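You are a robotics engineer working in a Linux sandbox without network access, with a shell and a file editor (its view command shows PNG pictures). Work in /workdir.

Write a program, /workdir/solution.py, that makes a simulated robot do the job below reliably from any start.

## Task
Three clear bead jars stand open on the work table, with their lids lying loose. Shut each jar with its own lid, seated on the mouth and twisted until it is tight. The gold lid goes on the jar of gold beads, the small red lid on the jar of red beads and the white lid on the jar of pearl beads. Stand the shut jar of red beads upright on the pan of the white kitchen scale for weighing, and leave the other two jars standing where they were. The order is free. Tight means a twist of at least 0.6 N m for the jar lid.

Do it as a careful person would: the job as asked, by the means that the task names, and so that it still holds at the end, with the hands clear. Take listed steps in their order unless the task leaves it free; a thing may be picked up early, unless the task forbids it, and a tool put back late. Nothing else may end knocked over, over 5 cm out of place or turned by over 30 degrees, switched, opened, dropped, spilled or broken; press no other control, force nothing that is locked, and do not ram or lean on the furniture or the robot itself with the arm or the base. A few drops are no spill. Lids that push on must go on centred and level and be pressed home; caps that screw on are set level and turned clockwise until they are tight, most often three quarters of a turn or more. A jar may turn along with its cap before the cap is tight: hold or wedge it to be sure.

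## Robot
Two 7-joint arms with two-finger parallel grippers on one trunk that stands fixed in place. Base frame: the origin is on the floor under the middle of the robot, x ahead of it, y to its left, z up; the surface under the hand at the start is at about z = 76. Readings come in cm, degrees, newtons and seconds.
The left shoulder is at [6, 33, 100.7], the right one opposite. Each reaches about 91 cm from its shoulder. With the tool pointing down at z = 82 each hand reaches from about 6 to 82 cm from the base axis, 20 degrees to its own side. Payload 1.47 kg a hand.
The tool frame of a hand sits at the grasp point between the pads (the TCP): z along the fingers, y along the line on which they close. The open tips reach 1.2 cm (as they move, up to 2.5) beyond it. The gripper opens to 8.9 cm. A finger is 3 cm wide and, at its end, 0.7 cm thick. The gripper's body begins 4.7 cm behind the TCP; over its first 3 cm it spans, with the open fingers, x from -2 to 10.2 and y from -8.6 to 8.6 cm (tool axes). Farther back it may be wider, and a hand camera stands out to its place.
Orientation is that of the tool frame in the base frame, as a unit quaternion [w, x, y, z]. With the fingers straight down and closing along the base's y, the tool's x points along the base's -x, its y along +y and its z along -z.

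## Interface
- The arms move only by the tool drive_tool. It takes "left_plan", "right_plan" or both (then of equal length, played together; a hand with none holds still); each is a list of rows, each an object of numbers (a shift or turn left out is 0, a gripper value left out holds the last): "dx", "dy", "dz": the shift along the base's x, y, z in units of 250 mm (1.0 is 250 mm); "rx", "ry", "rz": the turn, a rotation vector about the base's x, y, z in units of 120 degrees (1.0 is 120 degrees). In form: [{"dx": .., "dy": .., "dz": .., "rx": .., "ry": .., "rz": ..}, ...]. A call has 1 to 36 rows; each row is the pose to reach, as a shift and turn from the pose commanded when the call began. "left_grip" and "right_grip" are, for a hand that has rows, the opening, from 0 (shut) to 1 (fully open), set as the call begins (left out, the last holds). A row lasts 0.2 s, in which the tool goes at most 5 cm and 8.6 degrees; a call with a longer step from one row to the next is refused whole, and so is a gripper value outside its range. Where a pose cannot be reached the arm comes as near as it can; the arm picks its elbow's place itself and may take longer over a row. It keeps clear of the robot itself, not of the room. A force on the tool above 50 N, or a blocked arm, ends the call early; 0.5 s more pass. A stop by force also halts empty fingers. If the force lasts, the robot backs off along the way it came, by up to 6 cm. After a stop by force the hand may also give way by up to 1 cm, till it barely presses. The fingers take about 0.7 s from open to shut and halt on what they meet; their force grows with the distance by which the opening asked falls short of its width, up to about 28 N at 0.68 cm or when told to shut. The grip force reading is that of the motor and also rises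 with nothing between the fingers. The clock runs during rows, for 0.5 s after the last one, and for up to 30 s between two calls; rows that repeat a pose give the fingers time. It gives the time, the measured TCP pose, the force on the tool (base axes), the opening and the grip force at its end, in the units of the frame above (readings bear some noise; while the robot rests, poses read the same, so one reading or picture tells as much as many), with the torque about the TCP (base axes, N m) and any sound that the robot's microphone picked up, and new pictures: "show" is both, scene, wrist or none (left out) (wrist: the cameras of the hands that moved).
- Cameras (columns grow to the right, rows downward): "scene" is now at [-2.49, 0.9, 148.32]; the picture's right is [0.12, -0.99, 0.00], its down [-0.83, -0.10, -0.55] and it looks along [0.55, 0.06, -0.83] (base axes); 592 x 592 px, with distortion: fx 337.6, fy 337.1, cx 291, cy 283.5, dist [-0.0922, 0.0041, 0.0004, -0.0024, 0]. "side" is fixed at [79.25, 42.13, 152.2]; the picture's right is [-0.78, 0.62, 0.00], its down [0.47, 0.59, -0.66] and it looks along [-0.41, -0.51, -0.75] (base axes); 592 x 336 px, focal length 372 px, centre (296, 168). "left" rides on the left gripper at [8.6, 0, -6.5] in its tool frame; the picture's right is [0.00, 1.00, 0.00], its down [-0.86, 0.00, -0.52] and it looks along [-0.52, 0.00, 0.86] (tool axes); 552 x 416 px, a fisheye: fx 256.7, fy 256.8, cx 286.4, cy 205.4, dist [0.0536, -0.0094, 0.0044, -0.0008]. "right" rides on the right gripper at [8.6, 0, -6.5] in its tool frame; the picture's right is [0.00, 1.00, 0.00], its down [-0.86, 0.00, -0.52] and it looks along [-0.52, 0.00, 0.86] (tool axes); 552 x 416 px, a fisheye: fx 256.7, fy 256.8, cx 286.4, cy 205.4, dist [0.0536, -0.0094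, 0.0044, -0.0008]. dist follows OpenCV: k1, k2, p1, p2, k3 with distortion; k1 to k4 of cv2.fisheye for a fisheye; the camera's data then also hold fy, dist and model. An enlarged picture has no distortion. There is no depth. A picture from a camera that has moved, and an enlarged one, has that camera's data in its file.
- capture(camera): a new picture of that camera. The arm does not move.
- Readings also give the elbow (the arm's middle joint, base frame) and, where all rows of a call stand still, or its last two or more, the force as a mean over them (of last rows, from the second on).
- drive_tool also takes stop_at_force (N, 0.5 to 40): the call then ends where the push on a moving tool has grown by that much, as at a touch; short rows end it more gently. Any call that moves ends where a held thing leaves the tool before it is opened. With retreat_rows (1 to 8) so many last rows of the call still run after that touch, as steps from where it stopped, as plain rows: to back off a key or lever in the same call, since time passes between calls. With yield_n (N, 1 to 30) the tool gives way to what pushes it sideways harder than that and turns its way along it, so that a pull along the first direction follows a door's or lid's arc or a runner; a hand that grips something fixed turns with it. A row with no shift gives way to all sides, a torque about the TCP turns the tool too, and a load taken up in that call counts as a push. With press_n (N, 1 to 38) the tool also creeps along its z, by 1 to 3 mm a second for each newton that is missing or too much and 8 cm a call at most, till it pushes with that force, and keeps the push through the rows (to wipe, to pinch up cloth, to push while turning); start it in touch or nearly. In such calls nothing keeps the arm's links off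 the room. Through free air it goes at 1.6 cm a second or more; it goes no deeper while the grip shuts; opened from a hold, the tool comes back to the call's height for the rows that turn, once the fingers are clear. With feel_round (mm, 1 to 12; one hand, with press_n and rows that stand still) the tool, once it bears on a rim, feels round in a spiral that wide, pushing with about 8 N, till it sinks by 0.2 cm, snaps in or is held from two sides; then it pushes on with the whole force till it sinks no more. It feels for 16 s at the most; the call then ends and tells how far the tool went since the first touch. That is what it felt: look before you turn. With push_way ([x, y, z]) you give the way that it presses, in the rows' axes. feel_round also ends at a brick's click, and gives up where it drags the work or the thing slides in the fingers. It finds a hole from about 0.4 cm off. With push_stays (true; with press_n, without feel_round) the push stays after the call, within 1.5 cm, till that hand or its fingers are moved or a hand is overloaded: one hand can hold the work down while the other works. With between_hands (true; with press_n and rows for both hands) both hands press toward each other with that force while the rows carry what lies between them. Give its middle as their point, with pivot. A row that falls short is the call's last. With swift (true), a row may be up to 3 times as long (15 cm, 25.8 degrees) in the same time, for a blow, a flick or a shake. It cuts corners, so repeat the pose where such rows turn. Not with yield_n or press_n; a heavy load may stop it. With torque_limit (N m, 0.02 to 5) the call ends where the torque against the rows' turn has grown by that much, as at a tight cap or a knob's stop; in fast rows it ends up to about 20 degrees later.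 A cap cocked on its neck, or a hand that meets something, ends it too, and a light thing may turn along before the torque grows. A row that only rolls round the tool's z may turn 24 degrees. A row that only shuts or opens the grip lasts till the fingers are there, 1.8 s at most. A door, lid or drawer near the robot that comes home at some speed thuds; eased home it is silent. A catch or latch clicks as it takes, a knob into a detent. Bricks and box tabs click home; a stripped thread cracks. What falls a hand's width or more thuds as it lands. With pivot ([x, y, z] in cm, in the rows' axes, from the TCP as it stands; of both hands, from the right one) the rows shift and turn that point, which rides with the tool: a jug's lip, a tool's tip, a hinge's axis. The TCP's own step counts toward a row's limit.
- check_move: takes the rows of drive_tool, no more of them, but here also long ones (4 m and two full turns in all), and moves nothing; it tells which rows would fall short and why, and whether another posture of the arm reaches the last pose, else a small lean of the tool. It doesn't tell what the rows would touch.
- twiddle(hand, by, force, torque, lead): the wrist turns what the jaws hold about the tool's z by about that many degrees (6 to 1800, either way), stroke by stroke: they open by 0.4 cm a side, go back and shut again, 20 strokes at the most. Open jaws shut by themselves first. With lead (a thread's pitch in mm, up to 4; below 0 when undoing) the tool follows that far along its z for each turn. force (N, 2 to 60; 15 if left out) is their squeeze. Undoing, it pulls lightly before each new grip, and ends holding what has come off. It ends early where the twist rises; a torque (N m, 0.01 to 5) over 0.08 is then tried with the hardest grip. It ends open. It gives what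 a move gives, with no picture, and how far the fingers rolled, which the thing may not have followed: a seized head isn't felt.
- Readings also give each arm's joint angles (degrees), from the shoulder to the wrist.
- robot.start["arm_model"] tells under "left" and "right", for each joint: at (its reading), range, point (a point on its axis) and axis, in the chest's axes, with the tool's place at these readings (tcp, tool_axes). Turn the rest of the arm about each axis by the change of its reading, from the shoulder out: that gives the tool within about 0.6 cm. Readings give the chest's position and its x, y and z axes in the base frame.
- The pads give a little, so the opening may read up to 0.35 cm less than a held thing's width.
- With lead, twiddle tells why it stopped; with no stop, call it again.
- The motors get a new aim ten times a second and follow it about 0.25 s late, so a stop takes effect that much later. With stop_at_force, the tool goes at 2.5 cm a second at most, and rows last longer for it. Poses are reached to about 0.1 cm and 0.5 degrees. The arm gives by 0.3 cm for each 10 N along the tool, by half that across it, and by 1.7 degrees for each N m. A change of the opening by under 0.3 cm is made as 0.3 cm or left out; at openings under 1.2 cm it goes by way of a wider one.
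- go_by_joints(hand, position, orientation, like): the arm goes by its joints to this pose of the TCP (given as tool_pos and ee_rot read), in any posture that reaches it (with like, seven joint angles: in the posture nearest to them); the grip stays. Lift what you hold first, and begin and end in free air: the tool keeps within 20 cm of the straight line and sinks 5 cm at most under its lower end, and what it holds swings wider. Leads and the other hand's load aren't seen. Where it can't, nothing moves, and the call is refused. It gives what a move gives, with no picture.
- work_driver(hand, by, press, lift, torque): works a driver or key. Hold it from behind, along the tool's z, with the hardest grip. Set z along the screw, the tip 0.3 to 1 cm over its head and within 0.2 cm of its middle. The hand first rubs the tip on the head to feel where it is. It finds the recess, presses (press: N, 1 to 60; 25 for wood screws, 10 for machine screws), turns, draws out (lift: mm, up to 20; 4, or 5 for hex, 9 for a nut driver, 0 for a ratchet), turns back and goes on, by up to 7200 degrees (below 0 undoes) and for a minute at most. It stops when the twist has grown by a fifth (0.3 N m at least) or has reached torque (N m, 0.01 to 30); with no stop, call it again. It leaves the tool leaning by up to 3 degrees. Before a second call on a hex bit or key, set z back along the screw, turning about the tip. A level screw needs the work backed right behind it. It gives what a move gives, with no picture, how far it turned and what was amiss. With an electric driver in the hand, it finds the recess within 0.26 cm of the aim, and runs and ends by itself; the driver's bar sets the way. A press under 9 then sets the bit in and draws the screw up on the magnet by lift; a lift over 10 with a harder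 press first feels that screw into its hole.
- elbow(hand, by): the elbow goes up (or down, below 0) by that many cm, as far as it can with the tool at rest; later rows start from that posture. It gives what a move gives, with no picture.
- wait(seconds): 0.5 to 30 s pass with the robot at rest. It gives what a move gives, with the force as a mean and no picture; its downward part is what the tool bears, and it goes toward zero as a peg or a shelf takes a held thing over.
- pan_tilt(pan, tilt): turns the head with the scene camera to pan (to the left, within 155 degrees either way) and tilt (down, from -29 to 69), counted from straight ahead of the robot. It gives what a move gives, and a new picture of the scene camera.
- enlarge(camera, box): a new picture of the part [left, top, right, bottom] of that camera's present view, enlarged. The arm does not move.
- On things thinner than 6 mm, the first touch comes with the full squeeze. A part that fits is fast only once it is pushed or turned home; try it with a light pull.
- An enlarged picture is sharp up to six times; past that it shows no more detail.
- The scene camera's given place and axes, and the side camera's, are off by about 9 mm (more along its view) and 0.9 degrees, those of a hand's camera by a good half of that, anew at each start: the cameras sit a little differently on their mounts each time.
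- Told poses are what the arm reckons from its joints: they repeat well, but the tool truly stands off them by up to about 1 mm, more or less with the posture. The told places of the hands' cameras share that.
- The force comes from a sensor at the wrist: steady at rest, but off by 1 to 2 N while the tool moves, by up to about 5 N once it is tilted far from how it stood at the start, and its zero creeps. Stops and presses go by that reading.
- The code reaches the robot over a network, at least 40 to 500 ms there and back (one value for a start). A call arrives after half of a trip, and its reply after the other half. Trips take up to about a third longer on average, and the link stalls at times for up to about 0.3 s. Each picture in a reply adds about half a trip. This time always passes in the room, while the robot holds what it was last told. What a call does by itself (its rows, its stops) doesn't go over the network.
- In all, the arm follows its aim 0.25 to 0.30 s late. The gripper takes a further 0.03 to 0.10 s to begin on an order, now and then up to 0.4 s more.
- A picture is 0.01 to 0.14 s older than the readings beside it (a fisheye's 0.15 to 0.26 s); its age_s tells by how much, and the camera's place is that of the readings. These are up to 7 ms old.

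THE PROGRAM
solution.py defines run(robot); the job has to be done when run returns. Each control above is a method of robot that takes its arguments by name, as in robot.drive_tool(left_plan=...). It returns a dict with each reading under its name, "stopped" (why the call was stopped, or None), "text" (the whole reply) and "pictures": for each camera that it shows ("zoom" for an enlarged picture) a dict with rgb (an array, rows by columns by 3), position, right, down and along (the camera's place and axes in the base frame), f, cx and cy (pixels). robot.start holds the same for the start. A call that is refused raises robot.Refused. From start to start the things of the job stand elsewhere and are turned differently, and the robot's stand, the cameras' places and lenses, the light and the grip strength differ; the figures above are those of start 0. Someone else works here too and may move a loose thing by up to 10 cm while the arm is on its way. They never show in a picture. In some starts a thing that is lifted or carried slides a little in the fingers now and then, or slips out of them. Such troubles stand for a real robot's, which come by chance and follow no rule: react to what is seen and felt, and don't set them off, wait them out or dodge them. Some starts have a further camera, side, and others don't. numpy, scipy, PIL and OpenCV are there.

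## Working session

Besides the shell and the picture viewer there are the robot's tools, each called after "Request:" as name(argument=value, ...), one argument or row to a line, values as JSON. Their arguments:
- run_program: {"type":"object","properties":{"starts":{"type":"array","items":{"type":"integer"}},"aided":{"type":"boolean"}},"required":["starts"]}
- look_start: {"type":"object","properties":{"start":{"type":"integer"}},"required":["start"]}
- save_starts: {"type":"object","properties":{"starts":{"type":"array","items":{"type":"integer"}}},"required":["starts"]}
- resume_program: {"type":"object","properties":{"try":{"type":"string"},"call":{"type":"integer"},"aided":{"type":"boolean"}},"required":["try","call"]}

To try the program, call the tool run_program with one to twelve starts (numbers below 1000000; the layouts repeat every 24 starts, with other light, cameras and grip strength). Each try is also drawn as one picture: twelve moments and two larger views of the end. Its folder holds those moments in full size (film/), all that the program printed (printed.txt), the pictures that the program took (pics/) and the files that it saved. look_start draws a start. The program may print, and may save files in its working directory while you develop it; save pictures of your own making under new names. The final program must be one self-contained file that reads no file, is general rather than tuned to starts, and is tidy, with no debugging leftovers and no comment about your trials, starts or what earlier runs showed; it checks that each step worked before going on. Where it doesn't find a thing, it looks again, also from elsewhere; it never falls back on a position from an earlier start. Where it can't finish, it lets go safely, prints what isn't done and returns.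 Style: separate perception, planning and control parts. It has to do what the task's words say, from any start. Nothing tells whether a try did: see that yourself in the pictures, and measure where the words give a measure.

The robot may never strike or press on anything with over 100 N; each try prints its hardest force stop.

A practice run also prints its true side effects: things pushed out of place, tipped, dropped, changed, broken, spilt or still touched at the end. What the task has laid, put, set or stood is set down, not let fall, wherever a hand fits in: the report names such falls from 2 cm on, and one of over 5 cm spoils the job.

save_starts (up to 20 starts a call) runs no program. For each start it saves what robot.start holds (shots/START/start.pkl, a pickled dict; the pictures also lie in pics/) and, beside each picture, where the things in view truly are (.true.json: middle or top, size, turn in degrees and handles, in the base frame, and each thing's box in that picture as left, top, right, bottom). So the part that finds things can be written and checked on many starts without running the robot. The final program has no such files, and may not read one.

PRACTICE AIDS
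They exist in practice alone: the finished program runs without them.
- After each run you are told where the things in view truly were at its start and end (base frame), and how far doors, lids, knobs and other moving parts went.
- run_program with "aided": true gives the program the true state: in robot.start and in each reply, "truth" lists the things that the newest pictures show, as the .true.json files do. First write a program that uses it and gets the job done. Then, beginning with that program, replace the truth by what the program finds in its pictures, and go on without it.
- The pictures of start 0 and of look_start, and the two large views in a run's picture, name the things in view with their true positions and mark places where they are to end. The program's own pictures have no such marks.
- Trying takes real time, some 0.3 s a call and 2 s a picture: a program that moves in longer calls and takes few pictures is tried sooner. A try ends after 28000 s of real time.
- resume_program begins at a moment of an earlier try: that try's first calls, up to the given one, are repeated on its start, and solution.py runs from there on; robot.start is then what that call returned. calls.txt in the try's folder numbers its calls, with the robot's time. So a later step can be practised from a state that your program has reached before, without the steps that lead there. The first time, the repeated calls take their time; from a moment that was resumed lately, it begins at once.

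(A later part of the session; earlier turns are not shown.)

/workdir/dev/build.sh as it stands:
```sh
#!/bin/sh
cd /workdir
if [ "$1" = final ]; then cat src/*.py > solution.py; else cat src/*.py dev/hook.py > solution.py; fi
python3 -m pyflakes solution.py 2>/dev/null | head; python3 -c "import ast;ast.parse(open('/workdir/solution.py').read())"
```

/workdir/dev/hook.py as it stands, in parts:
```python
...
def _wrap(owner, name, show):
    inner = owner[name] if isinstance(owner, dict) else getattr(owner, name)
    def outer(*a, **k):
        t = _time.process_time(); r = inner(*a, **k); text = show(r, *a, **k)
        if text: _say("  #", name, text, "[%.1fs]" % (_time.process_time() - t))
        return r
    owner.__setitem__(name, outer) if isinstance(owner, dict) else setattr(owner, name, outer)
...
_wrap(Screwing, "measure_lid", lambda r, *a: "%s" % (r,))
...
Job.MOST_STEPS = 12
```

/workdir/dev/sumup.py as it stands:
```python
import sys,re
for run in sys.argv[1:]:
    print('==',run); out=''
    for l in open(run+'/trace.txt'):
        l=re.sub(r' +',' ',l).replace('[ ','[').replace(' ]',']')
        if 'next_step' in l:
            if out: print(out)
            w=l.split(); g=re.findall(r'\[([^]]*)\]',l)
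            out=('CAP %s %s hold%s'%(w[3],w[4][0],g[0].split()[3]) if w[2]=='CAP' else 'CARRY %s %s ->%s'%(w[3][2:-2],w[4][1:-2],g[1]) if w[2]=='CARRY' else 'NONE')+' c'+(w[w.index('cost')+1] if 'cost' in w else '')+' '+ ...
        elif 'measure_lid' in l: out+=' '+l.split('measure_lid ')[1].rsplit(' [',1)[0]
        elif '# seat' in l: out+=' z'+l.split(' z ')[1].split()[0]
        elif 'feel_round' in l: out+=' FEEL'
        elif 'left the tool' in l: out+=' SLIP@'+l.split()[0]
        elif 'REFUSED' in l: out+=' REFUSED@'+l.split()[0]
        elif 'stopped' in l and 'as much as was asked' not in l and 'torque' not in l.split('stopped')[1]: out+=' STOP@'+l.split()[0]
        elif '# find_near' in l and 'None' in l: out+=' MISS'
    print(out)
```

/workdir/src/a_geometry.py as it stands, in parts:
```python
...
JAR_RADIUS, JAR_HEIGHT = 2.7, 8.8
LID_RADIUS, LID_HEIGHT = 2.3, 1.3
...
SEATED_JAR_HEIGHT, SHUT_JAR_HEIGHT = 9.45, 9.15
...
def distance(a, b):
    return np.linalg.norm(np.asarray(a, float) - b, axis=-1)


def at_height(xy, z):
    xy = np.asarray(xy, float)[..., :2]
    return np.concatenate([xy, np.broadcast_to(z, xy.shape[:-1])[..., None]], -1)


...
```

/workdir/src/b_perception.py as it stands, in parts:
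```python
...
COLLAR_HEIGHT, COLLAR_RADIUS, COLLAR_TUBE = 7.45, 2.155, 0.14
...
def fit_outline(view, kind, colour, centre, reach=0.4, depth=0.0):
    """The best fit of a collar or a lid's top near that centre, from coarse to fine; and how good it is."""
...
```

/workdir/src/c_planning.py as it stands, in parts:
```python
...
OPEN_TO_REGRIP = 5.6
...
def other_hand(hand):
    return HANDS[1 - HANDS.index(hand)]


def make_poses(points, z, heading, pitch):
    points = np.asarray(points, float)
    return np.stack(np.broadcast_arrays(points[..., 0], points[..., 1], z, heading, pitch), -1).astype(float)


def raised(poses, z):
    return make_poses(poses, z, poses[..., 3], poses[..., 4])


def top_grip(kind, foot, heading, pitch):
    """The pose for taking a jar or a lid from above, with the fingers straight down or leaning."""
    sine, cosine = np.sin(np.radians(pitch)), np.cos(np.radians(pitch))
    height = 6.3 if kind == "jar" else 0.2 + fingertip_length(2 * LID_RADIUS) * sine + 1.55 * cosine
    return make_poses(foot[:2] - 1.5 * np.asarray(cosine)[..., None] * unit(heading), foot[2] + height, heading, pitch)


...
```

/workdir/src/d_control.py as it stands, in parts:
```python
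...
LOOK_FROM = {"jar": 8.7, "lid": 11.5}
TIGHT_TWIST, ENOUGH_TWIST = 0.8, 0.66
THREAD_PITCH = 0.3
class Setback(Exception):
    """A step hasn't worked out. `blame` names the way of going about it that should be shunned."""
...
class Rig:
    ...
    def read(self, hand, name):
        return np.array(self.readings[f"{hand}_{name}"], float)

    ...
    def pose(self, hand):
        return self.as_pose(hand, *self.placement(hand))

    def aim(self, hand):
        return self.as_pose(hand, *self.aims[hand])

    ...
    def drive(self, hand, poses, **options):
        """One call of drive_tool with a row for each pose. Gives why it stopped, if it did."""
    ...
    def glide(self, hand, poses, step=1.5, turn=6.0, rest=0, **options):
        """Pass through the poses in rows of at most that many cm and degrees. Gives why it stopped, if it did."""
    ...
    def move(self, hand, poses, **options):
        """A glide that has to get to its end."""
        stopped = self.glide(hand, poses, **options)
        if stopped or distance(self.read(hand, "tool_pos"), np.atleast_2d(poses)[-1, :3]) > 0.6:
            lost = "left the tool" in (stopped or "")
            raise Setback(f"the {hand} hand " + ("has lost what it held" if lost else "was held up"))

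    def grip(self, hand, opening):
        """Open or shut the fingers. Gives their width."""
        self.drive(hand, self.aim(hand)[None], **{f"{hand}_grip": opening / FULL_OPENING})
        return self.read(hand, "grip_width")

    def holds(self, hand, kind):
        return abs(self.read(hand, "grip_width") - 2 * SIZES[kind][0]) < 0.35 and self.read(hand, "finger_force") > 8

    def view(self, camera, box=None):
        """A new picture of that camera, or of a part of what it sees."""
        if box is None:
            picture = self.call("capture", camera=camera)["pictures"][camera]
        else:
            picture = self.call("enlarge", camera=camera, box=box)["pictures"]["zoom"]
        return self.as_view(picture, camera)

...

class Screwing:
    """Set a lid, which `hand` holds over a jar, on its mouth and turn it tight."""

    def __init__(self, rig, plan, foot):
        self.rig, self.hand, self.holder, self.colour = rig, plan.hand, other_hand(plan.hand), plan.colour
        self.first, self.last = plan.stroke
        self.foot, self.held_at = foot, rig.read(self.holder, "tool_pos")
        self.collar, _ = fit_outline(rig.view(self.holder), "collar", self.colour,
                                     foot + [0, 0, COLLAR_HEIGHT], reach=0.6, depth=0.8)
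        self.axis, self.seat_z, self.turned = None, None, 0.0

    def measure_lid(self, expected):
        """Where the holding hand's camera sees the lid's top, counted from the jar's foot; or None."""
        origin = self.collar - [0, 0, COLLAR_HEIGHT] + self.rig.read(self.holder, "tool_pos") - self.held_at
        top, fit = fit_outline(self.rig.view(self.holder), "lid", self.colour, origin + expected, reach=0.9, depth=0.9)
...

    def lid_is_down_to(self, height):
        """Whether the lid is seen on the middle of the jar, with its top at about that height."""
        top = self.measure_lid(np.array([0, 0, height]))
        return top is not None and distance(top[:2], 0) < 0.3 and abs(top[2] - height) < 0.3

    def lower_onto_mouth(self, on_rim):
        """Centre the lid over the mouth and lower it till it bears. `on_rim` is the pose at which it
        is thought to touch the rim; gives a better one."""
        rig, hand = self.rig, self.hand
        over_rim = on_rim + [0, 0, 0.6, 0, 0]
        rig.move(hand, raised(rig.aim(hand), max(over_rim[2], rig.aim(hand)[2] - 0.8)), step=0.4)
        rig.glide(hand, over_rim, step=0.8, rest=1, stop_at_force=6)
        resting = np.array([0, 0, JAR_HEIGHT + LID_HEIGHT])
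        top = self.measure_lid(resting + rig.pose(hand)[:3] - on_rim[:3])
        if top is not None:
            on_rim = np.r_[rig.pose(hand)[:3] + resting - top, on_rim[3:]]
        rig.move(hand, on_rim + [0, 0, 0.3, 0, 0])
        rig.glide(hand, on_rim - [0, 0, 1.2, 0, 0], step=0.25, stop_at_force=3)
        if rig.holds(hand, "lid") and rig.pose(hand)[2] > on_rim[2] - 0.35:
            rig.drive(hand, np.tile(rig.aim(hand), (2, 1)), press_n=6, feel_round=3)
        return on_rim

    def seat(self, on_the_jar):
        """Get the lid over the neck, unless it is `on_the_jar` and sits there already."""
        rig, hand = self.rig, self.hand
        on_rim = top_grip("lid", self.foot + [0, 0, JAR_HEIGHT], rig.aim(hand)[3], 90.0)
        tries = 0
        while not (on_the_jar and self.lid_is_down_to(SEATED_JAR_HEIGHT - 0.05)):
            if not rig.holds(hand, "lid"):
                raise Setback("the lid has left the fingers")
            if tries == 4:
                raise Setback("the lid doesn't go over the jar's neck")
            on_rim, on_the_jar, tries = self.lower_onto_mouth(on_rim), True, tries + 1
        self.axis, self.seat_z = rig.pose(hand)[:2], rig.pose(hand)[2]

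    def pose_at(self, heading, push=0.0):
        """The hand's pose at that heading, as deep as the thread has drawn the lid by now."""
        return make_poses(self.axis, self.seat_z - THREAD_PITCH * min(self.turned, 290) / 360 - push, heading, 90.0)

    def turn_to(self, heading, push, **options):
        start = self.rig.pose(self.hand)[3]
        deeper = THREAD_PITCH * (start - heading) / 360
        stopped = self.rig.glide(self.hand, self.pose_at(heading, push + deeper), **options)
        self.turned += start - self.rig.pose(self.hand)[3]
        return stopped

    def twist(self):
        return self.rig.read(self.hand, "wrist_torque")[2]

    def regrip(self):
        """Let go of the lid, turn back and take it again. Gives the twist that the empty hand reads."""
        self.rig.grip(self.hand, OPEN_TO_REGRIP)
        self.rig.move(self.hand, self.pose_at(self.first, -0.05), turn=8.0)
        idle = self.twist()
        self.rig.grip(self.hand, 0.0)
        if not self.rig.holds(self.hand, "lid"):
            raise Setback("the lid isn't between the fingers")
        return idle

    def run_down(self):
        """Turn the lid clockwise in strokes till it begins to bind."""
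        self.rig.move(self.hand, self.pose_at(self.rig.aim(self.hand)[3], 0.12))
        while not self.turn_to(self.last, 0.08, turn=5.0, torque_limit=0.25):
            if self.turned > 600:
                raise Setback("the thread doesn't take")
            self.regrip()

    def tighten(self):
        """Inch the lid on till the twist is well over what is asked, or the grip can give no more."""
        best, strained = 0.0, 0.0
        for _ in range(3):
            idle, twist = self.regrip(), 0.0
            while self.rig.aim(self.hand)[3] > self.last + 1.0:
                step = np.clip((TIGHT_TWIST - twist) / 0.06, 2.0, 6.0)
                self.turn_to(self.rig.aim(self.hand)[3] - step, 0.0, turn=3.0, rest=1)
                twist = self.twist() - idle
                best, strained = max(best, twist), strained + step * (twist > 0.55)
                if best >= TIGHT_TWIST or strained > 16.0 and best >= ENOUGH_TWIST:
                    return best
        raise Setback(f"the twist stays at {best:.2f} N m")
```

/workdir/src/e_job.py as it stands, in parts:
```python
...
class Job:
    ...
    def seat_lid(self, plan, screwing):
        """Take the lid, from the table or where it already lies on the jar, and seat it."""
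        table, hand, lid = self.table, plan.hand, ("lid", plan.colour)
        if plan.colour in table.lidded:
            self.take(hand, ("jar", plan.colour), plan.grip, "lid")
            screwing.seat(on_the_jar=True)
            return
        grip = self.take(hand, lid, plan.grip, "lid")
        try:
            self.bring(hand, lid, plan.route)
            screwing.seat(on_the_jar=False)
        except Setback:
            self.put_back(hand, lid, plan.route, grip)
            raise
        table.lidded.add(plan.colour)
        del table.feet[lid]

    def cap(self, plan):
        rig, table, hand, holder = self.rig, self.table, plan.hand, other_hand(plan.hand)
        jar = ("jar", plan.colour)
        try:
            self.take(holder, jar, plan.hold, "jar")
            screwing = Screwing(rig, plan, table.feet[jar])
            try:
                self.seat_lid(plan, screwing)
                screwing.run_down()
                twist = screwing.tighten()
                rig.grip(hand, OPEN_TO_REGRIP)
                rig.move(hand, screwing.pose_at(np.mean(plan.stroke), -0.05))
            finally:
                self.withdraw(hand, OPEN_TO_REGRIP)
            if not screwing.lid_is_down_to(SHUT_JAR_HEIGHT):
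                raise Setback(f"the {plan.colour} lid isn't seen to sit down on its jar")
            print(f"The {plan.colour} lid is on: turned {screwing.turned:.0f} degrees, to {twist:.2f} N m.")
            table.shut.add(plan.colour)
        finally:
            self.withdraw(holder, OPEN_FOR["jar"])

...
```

Request:
run_program(
  starts=[2,4,6,7,8,9],
  aided=true,
)

```text
start 2: the program ran to its end; ended at 499 s after 237 calls; force stops 0; side effects: none; picture: runs/017_start2/film.png
truly, at the start (base frame, cm): gold bead jar middle [68.5, 18.8, 80.4], turned 99.0 degrees; red bead jar middle [46.7, 7.4, 80.4], turned 74.0 degrees; pearl bead jar middle [58.3, 9.0, 80.4], turned 127.0 degrees; kitchen scale pan top [55.8, -22.0, 77.8], turned -90.0 degrees; kitchen scale tare button middle [47.3, -26.2, 77.9], slid to -0.0 (shut 0.0, open 0.2); kitchen scale middle [54.0, -22.0, 76.9], turned -90.0 degrees; jar lid middle [51.0, 19.0, 76.6], turned -90.0 degrees; jar lid middle [62.0, 31.0, 76.6], turned -90.0 degrees; jar lid middle [72.0, -16.0, 76.6], turned -90.0 degrees
truly, at the end (base frame, cm): gold bead jar middle [68.4, 18.7, 80.4], turned 96.0 degrees; red bead jar middle [55.8, -22.0, 82.2], turned 70.0 degrees; pearl bead jar middle [58.2, 9.2, 80.4], turned 126.0 degrees; kitchen scale pan top [55.8, -22.0, 77.8], turned -90.0 degrees; kitchen scale tare button middle [47.3, -26.2, 77.9], slid to -0.0 (shut 0.0, open 0.2); jar lid middle [55.8, -22.0, 86.3], turned -4.0 degrees; kitchen scale middle [54.0, -22.0, 76.9], turned -90.0 degrees
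truly, parts that move: kitchen scale tare button slides from 0 (shut) to 2 (open) mm: -0 at the start, -0 to -0 on the way, -0 at the end; upper front lock turns from 0 (shut) to 80 (open) degrees: -0 at the start, -0 to -0 on the way, -0 at the end; lower front lock turns from 0 (shut) to 80 (open) degrees: -0 at the start, -0 to -0 on the way, -0 at the end; front leg section slides from 0 (shut) to 150 (open) mm: -0 at the start, -0 to -0 on the way, -0 at the end; front tripod leg turns from -1 (shut) to 16 (open) degrees: -0 at the start, -0 to -0 on the way, -0 at the end; front leg foot section slides from 0 (shut) to 150 (open) mm: -0 at the start, -0 to -0 on the way, -0 at the end; front leg brace turns from -2 (shut) to 60 (open) degrees: 0 at the start, 0 to 0 on the way, 0 at the end; tilt lock knob turns from 0 (shut) to 120 (open) degrees: 0 at the start, 0 to 0 on the way, 0 at the end
The white lid is on: turned 272 degrees, to 0.80 N m.
The gold lid is on: turned 262 degrees, to 0.80 N m.
The red lid is on: turned 274 degrees, to 1.02 N m.
All three jars are shut, and the red one is on the scale.

start 4: the program ran to its end; ended at 490 s after 237 calls; force stops 0; side effects: none; picture: runs/017_start4/film.png
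truly, at the start (base frame, cm): gold bead jar middle [43.6, 13.5, 80.4], turned -145.0 degrees; red bead jar middle [47.4, 0.3, 80.4], turned -166.0 degrees; pearl bead jar middle [65.7, 11.3, 80.4], turned -39.0 degrees; kitchen scale pan top [55.8, -22.0, 77.8], turned -90.0 degrees; jar lid middle [51.0, 19.0, 76.6], turned -90.0 degrees; kitchen scale tare button middle [47.3, -26.2, 77.9], slid to -0.0 (shut 0.0, open 0.2); jar lid middle [62.0, 31.0, 76.6], turned -90.0 degrees; kitchen scale middle [54.0, -22.0, 76.9], turned -90.0 degrees
truly, at the end (base frame, cm): gold bead jar middle [43.6, 13.4, 80.4], turned -146.0 degrees; red bead jar middle [55.6, -21.9, 82.2], turned -166.0 degrees; pearl bead jar middle [65.7, 11.1, 80.4], turned -46.0 degrees; kitchen scale pan top [55.8, -22.0, 77.8], turned -90.0 degrees; kitchen scale tare button middle [47.3, -26.2, 77.9], slid to -0.0 (shut 0.0, open 0.2); jar lid middle [55.6, -21.9, 86.3], turned -1.0 degrees; jar lid middle [43.6, 13.4, 84.5], turned 2.0 degrees; kitchen scale middle [54.0, -22.0, 76.9], turned -90.0 degrees
truly, parts that move: kitchen scale tare button slides from 0 (shut) to 2 (open) mm: -0 at the start, -0 to -0 on the way, -0 at the end; upper front lock turns from 0 (shut) to 80 (open) degrees: -0 at the start, -0 to -0 on the way, -0 at the end; lower front lock turns from 0 (shut) to 80 (open) degrees: -0 at the start, -0 to -0 on the way, -0 at the end; front leg section slides from 0 (shut) to 150 (open) mm: -0 at the start, -0 to -0 on the way, -0 at the end; front tripod leg turns from -1 (shut) to 16 (open) degrees: -0 at the start, -0 to -0 on the way, -0 at the end; front leg foot section slides from 0 (shut) to 150 (open) mm: -0 at the start, -0 to -0 on the way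, -0 at the end; front leg brace turns from -2 (shut) to 60 (open) degrees: 0 at the start, 0 to 0 on the way, 0 at the end; tilt lock knob turns from 0 (shut) to 120 (open) degrees: 0 at the start, 0 to 0 on the way, 0 at the end
The white lid is on: turned 280 degrees, to 1.13 N m.
The gold lid is on: turned 260 degrees, to 0.80 N m.
The red lid is on: turned 272 degrees, to 0.86 N m.
All three jars are shut, and the red one is on the scale.

start 6: the program ran to its end; ended at 1277 s after 650 calls; force stops 0; side effects: none; picture: runs/017_start6/film.png
truly, at the start (base frame, cm): gold bead jar middle [58.4, 11.9, 80.4], turned 43.0 degrees; red bead jar middle [41.9, -13.2, 80.4], turned 119.0 degrees; pearl bead jar middle [45.2, -4.9, 80.4], turned -79.0 degrees; kitchen scale pan top [45.8, -27.0, 77.8], turned -90.0 degrees; jar lid middle [41.0, 14.0, 76.6], turned -90.0 degrees; kitchen scale tare button middle [37.3, -31.2, 77.9], slid to -0.0 (shut 0.0, open 0.2); kitchen scale middle [44.0, -27.0, 76.9], turned -90.0 degrees; jar lid middle [52.0, 26.0, 76.6], turned -90.0 degrees
truly, at the end (base frame, cm): gold bead jar middle [58.5, 12.0, 80.4], turned 44.0 degrees; red bead jar middle [41.9, -13.2, 80.4], turned 119.0 degrees; pearl bead jar middle [45.8, -4.2, 80.4], turned -82.0 degrees; kitchen scale pan top [45.8, -27.0, 77.8], turned -90.0 degrees; kitchen scale tare button middle [37.3, -31.2, 77.9], slid to -0.0 (shut 0.0, open 0.2); kitchen scale middle [44.0, -27.0, 76.9], turned -90.0 degrees; teal floss reel middle [64.0, 45.5, 78.6], turned -90.0 degrees; beading thread middle [61.1, -42.5, 76.0]; pencil middle [62.5, -53.0, 76.4], turned -84.0 degrees; jar lid middle [41.9, -13.2, 84.5], turned 0.0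 degrees; threaded needle middle [61.5, -30.0, 76.0], turned -82.0 degrees; teal floss middle [66.1, 37.0, 76.1]; needle stand middle [68.0, -37.0, 78.1], turned -90.0 degrees; winder spindle middle [70.0, 54.0, 78.4], turned to 0.0 degrees (shut 0.0, open 360.0)
truly, parts that move: kitchen scale tare button slides from 0 (shut) to 2 (open) mm: -0 at the start, -0 to -0 on the way, -0 at the end; winder spindle turns from 0 (shut) to 360 (open) degrees: 0 at the start, 0 to 0 on the way, 0 at the end; upper front lock turns from 0 (shut) to 80 (open) degrees: -0 at the start, -0 to -0 on the way, -0 at the end; front tripod leg turns from -1 (shut) to 16 (open) degrees: -0 at the start, -0 to -0 on the way, -0 at the end; lower front lock turns from 0 (shut) to 80 (open) degrees: -0 at the start, -0 to -0 on the way, -0 at the end; front leg foot section slides from 0 (shut) to 150 (open) mm: -0 at the start, -0 to -0 on the way, -0 at the end; front leg section slides from 0 (shut) to 150 (open) mm: -0 at the start, -0 to -0 on the way, -0 at the end; tilt lock knob turns from 0 (shut) to 120 (open) degrees: 0 at the start, 0 to 0 on the way, 0 at the end
The red lid is on: turned 274 degrees, to 0.95 N m.
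The gold lid is on: turned 261 degrees, to 0.86 N m.
Looking again, as the white lid isn't seen to sit down on its jar.
Looking again, as the left hand was held up.
Looking again, as the left hand was held up.
Looking again, as the left hand was held up.
Looking again, as the left hand was held up.
Looking again, as the left hand was held up.
Looking again, as the left hand was held up.
Looking again, as the left hand was held up.
Looking again, as the left hand was held up.
Looking again, as the left hand was held up.
Not done: the white lid isn't screwed on; the jar of red beads isn't on the scale.

start 7: the program ran to its end; ended at 566 s after 267 calls; force stops 0; side effects: none; picture: runs/017_start7/film.png
truly, at the start (base frame, cm): gold bead jar middle [74.3, 25.0, 80.4], turned -81.0 degrees; red bead jar middle [46.3, -2.9, 80.4], turned -62.0 degrees; pearl bead jar middle [66.8, -0.4, 80.4], turned 8.0 degrees; kitchen scale pan top [55.8, -27.0, 77.8], turned -90.0 degrees; kitchen scale tare button middle [47.3, -31.2, 77.9], slid to -0.0 (shut 0.0, open 0.2); kitchen scale middle [54.0, -27.0, 76.9], turned -90.0 degrees; jar lid middle [51.0, 14.0, 76.6], turned -90.0 degrees
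truly, at the end (base frame, cm): gold bead jar middle [74.3, 24.9, 80.4], turned -84.0 degrees; red bead jar middle [55.8, -26.8, 82.2], turned -62.0 degrees; pearl bead jar middle [66.8, -0.4, 80.4], turned 8.0 degrees; kitchen scale pan top [55.8, -27.0, 77.8], turned -90.0 degrees; jar lid middle [55.8, -26.8, 86.3], turned -3.0 degrees; kitchen scale tare button middle [47.3, -31.2, 77.9], slid to -0.0 (shut 0.0, open 0.2); kitchen scale middle [54.0, -27.0, 76.9], turned -90.0 degrees; beading thread middle [71.1, -42.5, 76.0]
truly, parts that move: kitchen scale tare button slides from 0 (shut) to 2 (open) mm: -0 at the start, -0 to -0 on the way, -0 at the end; upper front lock turns from 0 (shut) to 80 (open) degrees: -0 at the start, -0 to -0 on the way, -0 at the end; lower front lock turns from 0 (shut) to 80 (open) degrees: -0 at the start, -0 to -0 on the way, -0 at the end; front leg section slides from 0 (shut) to 150 (open) mm: -0 at the start, -0 to -0 on the way, -0 at the end; front tripod leg turns from -1 (shut) to 16 (open) degrees: -0 at the start, -0 to -0 on the way, -0 at the end; front leg foot section slides from 0 (shut) to 150 (open) mm: -0 at the start, -0 to -0 on the way, -0 at the end; front leg brace turns from -2 (shut) to 60 (open) degrees: 0 at the start, 0 to 0 on the way, 0 at the end; left tripod leg turns from -1 (shut) to 16 (open) degrees: -0 at the start, -0 to -0 on the way, -0 at the end
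The white lid is on: turned 274 degrees, to 1.32 N m.
The red lid is on: turned 273 degrees, to 1.05 N m.
The gold lid is on: turned 262 degrees, to 0.81 N m.
All three jars are shut, and the red one is on the scale.

start 8: the program ran to its end; ended at 508 s after 255 calls; force stops 0; side effects: none; picture: runs/017_start8/film.png
truly, at the start (base frame, cm): gold bead jar middle [79.6, 17.9, 80.4], turned 149.0 degrees; red bead jar middle [60.2, -1.4, 80.4], turned 101.0 degrees; pearl bead jar middle [48.5, -1.0, 80.4], turned 83.0 degrees; kitchen scale pan top [50.8, -22.0, 77.8], turned -90.0 degrees; jar lid middle [46.0, 19.0, 76.6], turned -90.0 degrees; jar lid middle [57.0, 31.0, 76.6], turned -90.0 degrees; kitchen scale tare button middle [42.3, -26.2, 77.9], slid to -0.0 (shut 0.0, open 0.2); kitchen scale middle [49.0, -22.0, 76.9], turned -90.0 degrees; jar lid middle [67.0, -16.0, 76.6], turned -90.0 degrees
truly, at the end (base frame, cm): gold bead jar middle [79.6, 17.8, 80.4], turned 149.0 degrees; red bead jar middle [50.6, -21.9, 82.2], turned 98.0 degrees; pearl bead jar middle [48.3, -1.0, 80.4], turned 79.0 degrees; kitchen scale pan top [50.8, -22.0, 77.8], turned -90.0 degrees; jar lid middle [50.6, -21.9, 86.3], turned -3.0 degrees; kitchen scale tare button middle [42.3, -26.2, 77.9], slid to -0.0 (shut 0.0, open 0.2); kitchen scale middle [49.0, -22.0, 76.9], turned -90.0 degrees; black stop bead middle [64.6, -47.5, 76.2], turned 90.0 degrees; teal floss reel middle [69.0, 50.5, 78.6], turned -90.0 degrees; pencil middle [67.5, -48.0, 76.4], turned -84.0 degrees; beading thread middle [66.1, -37.5, 76.0]; teal floss middle [71.1, 42.0, 76.1]
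truly, parts that move: kitchen scale tare button slides from 0 (shut) to 2 (open) mm: -0 at the start, -0 to -0 on the way, -0 at the end; upper front lock turns from 0 (shut) to 80 (open) degrees: -0 at the start, -0 to -0 on the way, -0 at the end; front tripod leg turns from -1 (shut) to 16 (open) degrees: -0 at the start, -0 to -0 on the way, -0 at the end; front leg foot section slides from 0 (shut) to 150 (open) mm: -0 at the start, -0 to -0 on the way, -0 at the end; front leg section slides from 0 (shut) to 150 (open) mm: -0 at the start, -0 to -0 on the way, -0 at the end; lower front lock turns from 0 (shut) to 80 (open) degrees: -0 at the start, -0 to -0 on the way, -0 at the end; front leg brace turns from -2 (shut) to 60 (open) degrees: 0 at the start, 0 to 0 on the way, 0 at the end; tilt lock knob turns from 0 (shut) to 120 (open) degrees: 0 at the start, 0 to 0 on the way, 0 at the end
The red lid is on: turned 274 degrees, to 0.71 N m.
The white lid is on: turned 276 degrees, to 0.98 N m.
The gold lid is on: turned 261 degrees, to 0.88 N m.
All three jars are shut, and the red one is on the scale.

start 9: the program ran to its end; ended at 1472 s after 681 calls; force stops 0; side effects: none; picture: runs/017_start9/film.png
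truly, at the start (base frame, cm): gold bead jar middle [50.6, 19.1, 80.4], turned -33.0 degrees; red bead jar middle [76.5, -17.4, 80.4], turned 71.0 degrees; pearl bead jar middle [68.4, -5.0, 80.4], turned -128.0 degrees; kitchen scale pan top [60.8, -32.0, 77.8], turned -90.0 degrees; jar lid middle [56.0, 9.0, 76.6], turned -90.0 degrees; kitchen scale tare button middle [52.3, -36.2, 77.9], slid to -0.0 (shut 0.0, open 0.2); jar lid middle [67.0, 21.0, 76.6], turned -90.0 degrees; kitchen scale middle [59.0, -32.0, 76.9], turned -90.0 degrees
truly, at the end (base frame, cm): gold bead jar middle [50.4, 19.2, 80.4], turned -31.0 degrees; red bead jar middle [76.5, -17.4, 80.4], turned 71.0 degrees; pearl bead jar middle [68.4, -4.4, 80.4], turned -135.0 degrees; kitchen scale pan top [60.8, -32.0, 77.8], turned -90.0 degrees; kitchen scale tare button middle [52.3, -36.2, 77.9], slid to -0.0 (shut 0.0, open 0.2); jar lid middle [50.4, 19.2, 84.5], turned 12.0 degrees; kitchen scale middle [59.0, -32.0, 76.9], turned -90.0 degrees
truly, parts that move: kitchen scale tare button slides from 0 (shut) to 2 (open) mm: -0 at the start, -0 to -0 on the way, -0 at the end; upper front lock turns from 0 (shut) to 80 (open) degrees: -0 at the start, -0 to -0 on the way, -0 at the end; lower front lock turns from 0 (shut) to 80 (open) degrees: -0 at the start, -0 to -0 on the way, -0 at the end; front leg section slides from 0 (shut) to 150 (open) mm: -0 at the start, -0 to -0 on the way, -0 at the end; front leg foot section slides from 0 (shut) to 150 (open) mm: -0 at the start, -0 to -0 on the way, -0 at the end; front tripod leg turns from -1 (shut) to 16 (open) degrees: -0 at the start, -0 to -0 on the way, -0 at the end; winder spindle turns from 0 (shut) to 360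 (open) degrees: 0 at the start, 0 to 0 on the way, 0 at the end; front leg brace turns from -2 (shut) to 60 (open) degrees: 0 at the start, 0 to 0 on the way, 0 at the end
The gold lid is on: turned 259 degrees, to 0.80 N m.
Looking again, as the white lid isn't seen to sit down on its jar.
Looking again, as the right hand was held up.
Looking again, as the lid doesn't go over the jar's neck.
Looking again, as the right hand was held up.
Looking again, as the lid doesn't go over the jar's neck.
Looking again, as the lid doesn't go over the jar's neck.
Looking again, as the right hand was held up.
Looking again, as the right hand was held up.
Looking again, as the right hand was held up.
Looking again, as the right hand was held up.
Looking again, as the right hand was held up.
Not done: the red lid isn't screwed on; the white lid isn't screwed on; the jar of red beads isn't on the scale.
```

```bash
cd /workdir; python3 dev/sumup.py runs/017_start{2,4,7,8}; python3 dev/sumup.py runs/017_start6 | head -6;  python3 dev/sumup.py runs/017_start9 | head -7; grep -n "measure_lid\|# seat" runs/017_start6/trace.txt | tail -4 | cut -c1-80; grep -B3 "measure_lid" runs/017_start6/trace.txt | grep capture | tail -3 | cut -c1-330
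```

```text
== runs/017_start2
CAP white l hold100. c1.6 [1.2s] [0.13 -0.26 10.68] FEEL [0.02 0. 9.4] z86.70 [0.01 0. 9.09]
CAP gold l hold-10. c10.6 [0.9s] [-0.1 -0.03 10.93] [-0.01 -0.03 9.45] z86.50 [0.01 -0.03 9.14]
CARRY lid red ->69. -16. 76. c0.7 [20.4s]
CAP red r hold-90. c7.3 [0.5s] [-0.02 0.04 11.34] [0.01 0.07 9.48] z86.10 [-0.01 0.16 9.25]
CARRY jar red ->55.76 -21.99 77.8 c1.4 [0.4s]
NONE c [0.0s]
== runs/017_start4
CAP white l hold90. c1.8 [1.6s] [-0.07 -0.24 10.63] FEEL [0.02 -0.02 9.42] z86.74 [0.07 -0.07 9.14]
CAP gold l hold0. c5.5 [1.0s] [-0.3 -0.12 10.79] [-0.04 0.01 9.52] z86.73 [0.02 -0.04 9.23]
CARRY lid red ->69. -13. 76. c0.8 [11.7s]
CAP red r hold30. c2.0 [0.6s] [0.1 0.03 10.75] [-0.01 -0.03 9.49] z86.73 [-0.05 -0.05 9.22]
CARRY jar red ->55.56 -21.91 77.8 c1.2 [0.4s]
NONE c [0.0s]
== runs/017_start7
CAP white l hold60. c2.6 [1.3s] [0.09 -0.08 10.67] [-0.03 -0.02 9.42] z86.70 [0. -0.01 9.08]
CAP red r hold-130. c5.0 [0.7s] [-0.07 -0.05 10.64] [-0. 0. 9.45] z86.77 [0.07 0.13 9.22]
CARRY jar red ->55.76 -26.85 77.8 c1.3 [0.6s]
CARRY jar gold ->69. 17. 76. c1.9 [1.6s]
CAP gold l hold50. c2.7 [0.4s] [-0.05 -0.04 10.68] [-0.01 -0.01 9.43] z86.75 [-0.05 -0.03 9.15]
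CARRY jar gold ->74.31 24.98 76. c1.9 [0.4s]
NONE c [0.0s]
== runs/017_start8
CAP red r hold-100. c1.7 [1.2s] [0.03 0.3 10.78] [-0.01 0.04 9.5] z86.73 [0.02 0.23 9.24]
CAP white l hold-40. c2.2 [0.7s] [-0.16 0.2 10.68] [-0.02 -0.02 9.39] z86.73 [-0.23 0.18 9.16]
CARRY jar red ->50.52 -22.1 77.8 c1.2 [0.7s]
CARRY jar gold ->72. 23. 76. c8.8 [1.6s]
CAP gold l hold20. c3.1 [0.4s] [-0.45 -0.06 10.81] [-0.01 -0.01 9.47] z86.74 [-0.04 -0.03 9.29]
CARRY jar gold ->79.49 17.86 76. c8.7 [0.4s]
NONE c [0.0s]
== runs/017_start6
CAP red r hold20. c1.9 [1.8s] [-0.09 0.03 10.69] FEEL [-0.04 -0. 9.46] z86.75 [-0.19 -0.03 9.25]
CAP gold l hold-20. c2.5 [1.0s] [-0.07 0.02 10.71] [-0.02 0.02 9.48] z86.77 [-0.02 -0.02 9.19]
CAP white l hold-40. c2.5 [0.6s] [0.02 -0.02 10.62] [-0. -0.02 9.37] z86.75 [-0.28 0.22 9.14]
CAP white l hold-70. c1.3 [0.3s] [0.05 -0.05 8.86]
CAP white l hold-60. c1.3 [0.3s] [0.03 -0.02 8.85]
== runs/017_start9
CAP gold l hold80. c2.4 [1.4s] [-0.12 -0.31 10.71] [-0.03 -0.05 9.52] z86.79 [0.01 -0.05 9.19]
CAP white r hold-90. c4.4 [0.8s] [0.04 0.06 10.61] [0. 0.12 9.44] z86.77 [0.03 0.38 9.19]
CAP white r hold-90. c1.3 [0.6s] [-0.01 -0.87 9.13]
CAP white r hold30. c1.3 [0.6s] [0.21 0.14 8.61] None [0.2 0.14 8.61] None [0.19 0.13 8.6] None [0.18 0.13 8.56] None [0.19 0.12 8.6]
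CAP white r hold30. c1.3 [0.6s] [0.14 0.1 8.79]
CAP white r hold0. c1.3 [0.6s] [0.19 -0. 8.7] None [0.17 0.03 8.67] None [0.14 0.01 8.69] None [0.16 0.03 8.7] None [0.13 0.03 8.69]
695:  # measure_lid [ 0.05 -0.13  8.68] [0.3s]
700:  # measure_lid None [0.3s]
705:  # measure_lid [ 0.07 -0.13  8.66] [0.4s]
760:  # measure_lid [ 0.09 -0.1   8.77] [0.3s]
573 capture right [('gold', 58.5, 12.0, 80.4, 44.0, 0), ('red', 41.9, -13.2, 80.4, 119.0, 0), ('pearl', 45.8, -4.1, 81.1, -83.0, 0), ('jar', 45.7, -4.1, 85.2, -74.0, 0), ('jar', 41.9, -13.2, 84.5, 0.0, 0), ('jar', 58.5, 12.0, 84.5, -79.0, 0), ('kitchen', 44.0, -27.0, 76.9, -90.0, 0)]
576 capture right [('gold', 58.5, 12.0, 80.4, 44.0, 0), ('red', 41.9, -13.2, 80.4, 119.0, 0), ('pearl', 45.7, -4.2, 80.4, -83.0, 0), ('jar', 45.7, -4.2, 84.5, -74.0, 0), ('jar', 41.9, -13.2, 84.5, 0.0, 0), ('jar', 58.5, 12.0, 84.5, -79.0, 0), ('kitchen', 44.0, -27.0, 76.9, -90.0, 0)]
621 capture right [('gold', 58.5, 12.0, 80.4, 44.0, 0), ('red', 41.9, -13.2, 80.4, 119.0, 0), ('pearl', 45.8, -4.2, 80.4, -82.0, 0), ('jar', 45.8, -4.2, 84.5, -73.0, 0), ('jar', 41.9, -13.2, 84.5, 0.0, 0), ('jar', 58.5, 12.0, 84.5, -79.0, 0), ('kitchen', 44.0, -27.0, 76.9, -90.0, 0)]
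```

```bash
cd /workdir; cat > dev/tight.py <<'E'
import sys,re,numpy as np
# the tightening steps of each capping: heading:twist, holder's force
def vec(t): return np.array([float(x) for x in t.replace(',',' ').split()])
for run in sys.argv[1:]:
    L=open(run+'/trace.txt').read().split('\n'); out=None
    for i,l in enumerate(L):
        if '# seat' in l:
            tcp=vec(re.search(r'\[([^]]*)\]',l).group(1)); cap=[x for x in L[i-4:i] if 'capture' in x][-1]
            lids=[vec(t) for t in re.findall(r"\('jar', ([^)]*)\)",cap)]; lids=[t for t in lids if np.hypot(*(t[:2]-tcp))<2]
            out='%s %s tcp-true %s foot-true %s:'%(run[-7:],l.split()[2][0],*([(tcp-lids[0][:2]).round(2),(foot[:2]-lids[0][:2]).round(2)] if lids else ['?','?'])); on=False
        elif "# find_near ('jar'" in l and 'None' not in l: foot=vec(re.search(r'\) \[([^]]*)\]',l).group(1))
        elif out and ' drive ' in l:
            p=vec(re.search(r'\} \[([^]]*)\]',l).group(1)); T=vec(re.search(r' T \[([^]]*)\]',l).group(1)); F=vec(re.search(r' F \[([^]]*)\]',l).group(1))
            if 'torque_limit' in l and 'stopped' in l: on=True; out+=' bind %.2f |'%T[2]
            elif on and '{}' in l and float(re.search(r' w (\S+)',l).group(1))<5: out+=' %.0f:%.2f'%(p[3],T[2])+('(F%.0f)'%np.linalg.norm(F) if np.linalg.norm(F)>6 else '')
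            elif on and '_grip' in l and ': 0.0' in l: out+=' /%sN'%re.search(r' w \S+ (\S+)',l).group(1)
        elif out and 'go_by' in l: print(out); out=None
E
python3 dev/tight.py runs/016_* runs/017_start{2,4,7,8}; python3 dev/tight.py runs/017_start6 | head -3;  python3 dev/tight.py runs/017_start9 | head -2
```

```text
_start0 w tcp-true [-0.05  0.06] foot-true [-0.11  0.19]: bind -0.21 | /27.4N 5:0.36 -1:0.46 -6:0.53 -10:1.11
_start0 r tcp-true [0.02 0.28] foot-true [0.04 0.05]: bind -0.25 | /27.9N -100:0.38 -106:0.53 -110:0.60 -113:0.60 -116:0.92
_start0 g tcp-true [0.09 0.01] foot-true [0.03 0.12]: bind -0.28 | /28.5N 55:0.57 52:0.73 50:0.79 48:0.87
_start3 r tcp-true [0.07 0.02] foot-true [0.02 0.09]: bind -0.32 | /27.9N 45:0.36 40:0.56 36:0.61 33:0.60 30:1.05
_start3 w tcp-true [0.09 0.14] foot-true [-0.06 -0.03]: bind -0.30 | /27.9N 46:0.38 40:0.47 35:0.80
_start3 g tcp-true [0.11 0.07] foot-true [-0.03  0.01]: bind -0.38 | /28.1N 16:0.58 13:0.72 11:0.79
_start5 g tcp-true [0.1  0.08] foot-true [-0.2  -0.03]: bind -0.30 | /27.8N 36:0.57 32:0.72 30:0.81 28:0.87
_start5 w tcp-true [0.08 0.09] foot-true [ 0.14 -0.15]: bind -0.23 | /27.6N 135:0.36 129:0.48 124:0.61 121:0.82
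_start5 r tcp-true [-0.07 -0.03] foot-true [-0.18 -0.1 ]: bind -0.27 | /28.4N 45:0.41 40:0.55 35:0.60 32:0.60 30:1.02
_start2 w tcp-true [-0.03  0.19] foot-true [ 0.13 -0.26]: bind -0.23 | /28.2N 125:0.37 119:0.45 114:0.80
_start2 g tcp-true [0.01 0.  ] foot-true [-0.09  0.01]: bind -0.32 | /28.2N 16:0.56 12:0.69 10:0.71 8:0.80
_start2 r tcp-true [ 0.1  -0.08] foot-true [ 0.05 -0.02]: bind -0.26 | /28.0N -65:0.43 -70:0.55 -74:0.59 -78:0.58 -80:1.01
_start4 w tcp-true [0.05 0.01] foot-true [ 0.07 -0.15]: bind -0.25 | /28.1N 115:0.38 110:0.46 104:0.64 101:0.31 96:1.13
_start4 g tcp-true [0.   0.05] foot-true [-0.3  -0.01]: bind -0.31 | /26.9N 26:0.56 22:0.73 20:0.80
_start4 r tcp-true [-0.1  0. ] foot-true [-0.04  0.02]: bind -0.27 | /27.9N 55:0.43 50:0.51 45:0.59 42:0.86
_start7 w tcp-true [-0.03  0.  ] foot-true [ 0.03 -0.04]: bind -0.21 | /27.6N 85:0.38 79:0.47 74:0.60 72:1.31
_start7 r tcp-true [0.06 0.05] foot-true [0.02 0.02]: bind -0.28 | /27.8N -100:0.42 -106:0.54 -110:0.62 -113:0.61 -115:1.05
_start7 g tcp-true [0.03 0.03] foot-true [-0.02 -0.03]: bind -0.27 | /27.5N 75:0.60 72:0.71 70:0.67 68:0.83
_start8 r tcp-true [-0.09 -0.22] foot-true [-0.03  0.03]: bind -0.29 | /27.6N -75:0.42 -81:0.56 -84:0.60 -88:0.60 -91:0.71
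_start8 w tcp-true [-0.14  0.06] foot-true [-0.28  0.22]: bind -0.20 | /27.6N -15:0.39 -21:0.48 -26:0.50 -30:0.99
_start8 g tcp-true [0.02 0.04] foot-true [-0.35 -0.08]: bind -0.33 | /27.9N 45:0.57 42:0.68 40:0.79 38:0.88
_start6 r tcp-true [0.11 0.07] foot-true [0.11 0.06]: bind -0.25 | /27.4N 45:0.42 40:0.54 35:0.61 32:0.59 29:0.95
_start6 g tcp-true [0.01 0.  ] foot-true [-0.02  0.01]: bind -0.34 | /28.2N 6:0.58 2:0.73 0:0.79 -1:0.87
_start6 w tcp-true [-0.09 -0.02] foot-true [-0.07 -0.02]: bind -0.26 | /27.4N -15:0.39 -21:0.48 -26:0.58 -29:0.72 -31:0.71 -33:0.93
_start9 g tcp-true [-0.06 -0.06] foot-true [-0.09 -0.3 ]: bind -0.41 | /27.4N 106:0.60 102:0.73 101:0.81
_start9 w tcp-true [-0.03 -0.04] foot-true [0. 0.]: bind -0.28 | /27.5N -65:0.38 -71:0.47 -76:0.62 -79:0.71 -81:0.67 -83:0.82
```

```bash
cd /workdir; python3 - <<'E'
p='src/d_control.py'; s=open(p).read()
a=s.index('class Screwing:')
s=s[:a]+'''class Screwing:
    """Set a lid, which `hand` holds over a jar, on its mouth and turn it tight."""

    def __init__(self, rig, plan, foot, collar_shows):
        self.rig, self.hand, self.holder, self.colour = rig, plan.hand, other_hand(plan.hand), plan.colour
        self.first, self.last = plan.stroke
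        self.foot, self.held_at = foot, rig.read(self.holder, "tool_pos")
        self.collar = foot + [0, 0, COLLAR_HEIGHT]
        if collar_shows:
            self.collar, _ = fit_outline(rig.view(self.holder), "collar", self.colour, self.collar, 0.6, 0.8)
        self.seat_z = top_grip("lid", foot, 0.0, 90.0)[2] + SEATED_JAR_HEIGHT - LID_HEIGHT
        self.axis, self.turned = None, 0.0

    def measure_lid(self, expected):
        """Where the holding hand's camera sees the lid's top, counted from the jar's foot; or None."""
        origin = self.collar - [0, 0, COLLAR_HEIGHT] + self.rig.read(self.holder, "tool_pos") - self.held_at
        top, fit = fit_outline(self.rig.view(self.holder), "lid", self.colour, origin + expected, 0.9, 0.9)
        return top - origin if fit > 0.36 else None

    def lid_is_down(self):
        """Whether the lid is seen to sit over the jar's neck."""
        top = self.measure_lid(np.array([0, 0, SEATED_JAR_HEIGHT - 0.1]))
        return top is not None and distance(top[:2], 0) < 0.8 and -0.8 < top[2] - SEATED_JAR_HEIGHT < 0.27

    def seat(self):
        """Centre the lid over the mouth and lower it till it sinks over the neck."""
        rig, hand = self.rig, self.hand
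        on_rim = top_grip("lid", self.foot + [0, 0, JAR_HEIGHT], rig.aim(hand)[3], 90.0)
        resting = np.array([0, 0, JAR_HEIGHT + LID_HEIGHT])
        for _ in range(4):
            rig.glide(hand, on_rim + [0, 0, 0.7, 0, 0], step=0.8, rest=1, stop_at_force=6)
            top = self.measure_lid(resting + rig.pose(hand)[:3] - on_rim[:3])
            if top is not None:
                on_rim[:3] = rig.pose(hand)[:3] + resting - top
            rig.move(hand, on_rim + [0, 0, 0.3, 0, 0])
            rig.glide(hand, on_rim - [0, 0, 1.2, 0, 0], step=0.25, stop_at_force=3)
            if rig.holds(hand, "lid") and rig.pose(hand)[2] > on_rim[2] - 0.35:
                rig.drive(hand, np.tile(rig.aim(hand), (2, 1)), press_n=6, feel_round=3)
            if self.lid_is_down():
                return
            if not rig.holds(hand, "lid"):
                raise Setback("the lid has left the fingers")
            rig.move(hand, raised(rig.aim(hand), on_rim[2] + 0.7), step=0.4)
        raise Setback("the lid doesn't go over the jar's neck")

    def find_axis(self):
        """The seated lid's middle is under the TCP, unless the hand's camera shows that it has slid aside."""
        self.axis = self.rig.pose(self.hand)[:2]
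        top, fit = fit_outline(self.rig.view(self.hand), "lid", self.colour,
                               at_height(self.axis, self.foot[2] + SEATED_JAR_HEIGHT), 1.2)
        if fit > 0.45 and distance(top[:2], self.axis) > 0.3:
            self.axis = top[:2]

    def pose_at(self, heading, push=0.0):
        """The hand's pose at that heading, as deep as the thread has drawn the lid by now."""
        return make_poses(self.axis, self.seat_z - THREAD_PITCH * min(self.turned, 290) / 360 - push, heading, 90.0)

    def turn_to(self, heading, push, **options):
        start = self.rig.pose(self.hand)[3]
        deeper = THREAD_PITCH * (start - heading) / 360
        stopped = self.rig.glide(self.hand, self.pose_at(heading, push + deeper), **options)
        self.turned += start - self.rig.pose(self.hand)[3]
        return stopped

    def twist(self):
        return self.rig.read(self.hand, "wrist_torque")[2]

    def regrip(self):
        """Let go of the lid, turn back and take it again. Gives the twist that the empty hand reads."""
        self.rig.grip(self.hand, OPEN_TO_REGRIP)
        self.rig.move(self.hand, self.pose_at(self.first, -0.05), turn=8.0)
        idle = self.twist()
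        self.rig.grip(self.hand, 0.0)
        if not self.rig.holds(self.hand, "lid"):
            raise Setback("the lid isn't between the fingers")
        return idle

    def run_down(self):
        """Turn the lid clockwise in strokes, pressing it lightly, till it begins to bind."""
        while self.turned < 720:
            self.regrip()
            self.rig.move(self.hand, self.pose_at(self.first, 0.06))
            if self.turn_to(self.last, 0.08, turn=5.0, torque_limit=0.25):
                return
        raise Setback("the thread doesn't take")

    def tighten(self):
        """Inch the lid on till the twist, well over what is asked, leaps at the thread's end or grows no more."""
        best, strained = 0.0, 0.0
        for _ in range(4):
            idle, twist = self.regrip(), 0.0
            while self.rig.aim(self.hand)[3] > self.last + 1.0:
                step = 4.0 if twist < 0.3 else 1.5
                self.turn_to(self.rig.aim(self.hand)[3] - step, 0.0, turn=2.0, rest=1)
                twist = self.twist() - idle
                leapt = best > 0.4 and twist > max(best + 0.17, ENOUGH_TWIST + 0.08)
                best, strained = max(best, twist), strained + step * (twist > ENOUGH_TWIST)
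                if leapt or best > MOST_TWIST or strained > 20.0:
                    return best
        if best < ENOUGH_TWIST:
            raise Setback(f"the twist stays at {best:.2f} N m")
        return best
'''
s=s.replace('TIGHT_TWIST, ENOUGH_TWIST = 0.8, 0.66','ENOUGH_TWIST, MOST_TWIST = 0.66, 1.05')
open(p,'w').write(s)
p='src/e_job.py'; s=open(p).read()
s=s.replace('''            screwing.seat(on_the_jar=True)
''','')
s=s.replace('screwing.seat(on_the_jar=False)','screwing.seat()')
s=s.replace('screwing = Screwing(rig, plan, table.feet[jar])','screwing = Screwing(rig, plan, table.feet[jar], collar_shows=plan.colour not in table.lidded)')
s=s.replace('''                screwing.run_down()
''','''                screwing.find_axis()
                screwing.run_down()
''')
s=s.replace('if not screwing.lid_is_down_to(SHUT_JAR_HEIGHT):','if not screwing.lid_is_down():')
s=s.replace('"""Take the lid, from the table or where it already lies on the jar, and seat it."""','"""Take hold of the lid where it sits on its jar, or fetch it from the table and seat it."""')
open(p,'w').write(s)
p='dev/hook.py'; s=open(p).read()
s=s.replace('''_wrap(Screwing, "seat", lambda r, self, **k: "%s %s z %.2f heading %.0f" % (self.colour, self.axis, self.seat_z, self.rig.pose(self.holder)[3]))''',
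'''_wrap(Screwing, "seat", lambda r, self: "%s %s z %.2f heading %.0f" % (self.colour, self.rig.pose(self.hand)[:2], self.rig.pose(self.hand)[2], self.rig.pose(self.holder)[3]))
_wrap(Screwing, "find_axis", lambda r, self: "%s" % (self.axis - self.rig.pose(self.hand)[:2]))''')
s=s.replace('Job.MOST_STEPS = 12','Job.MOST_STEPS = 10')
open(p,'w').write(s)
E
dev/build.sh
```

```text
(no output)
```

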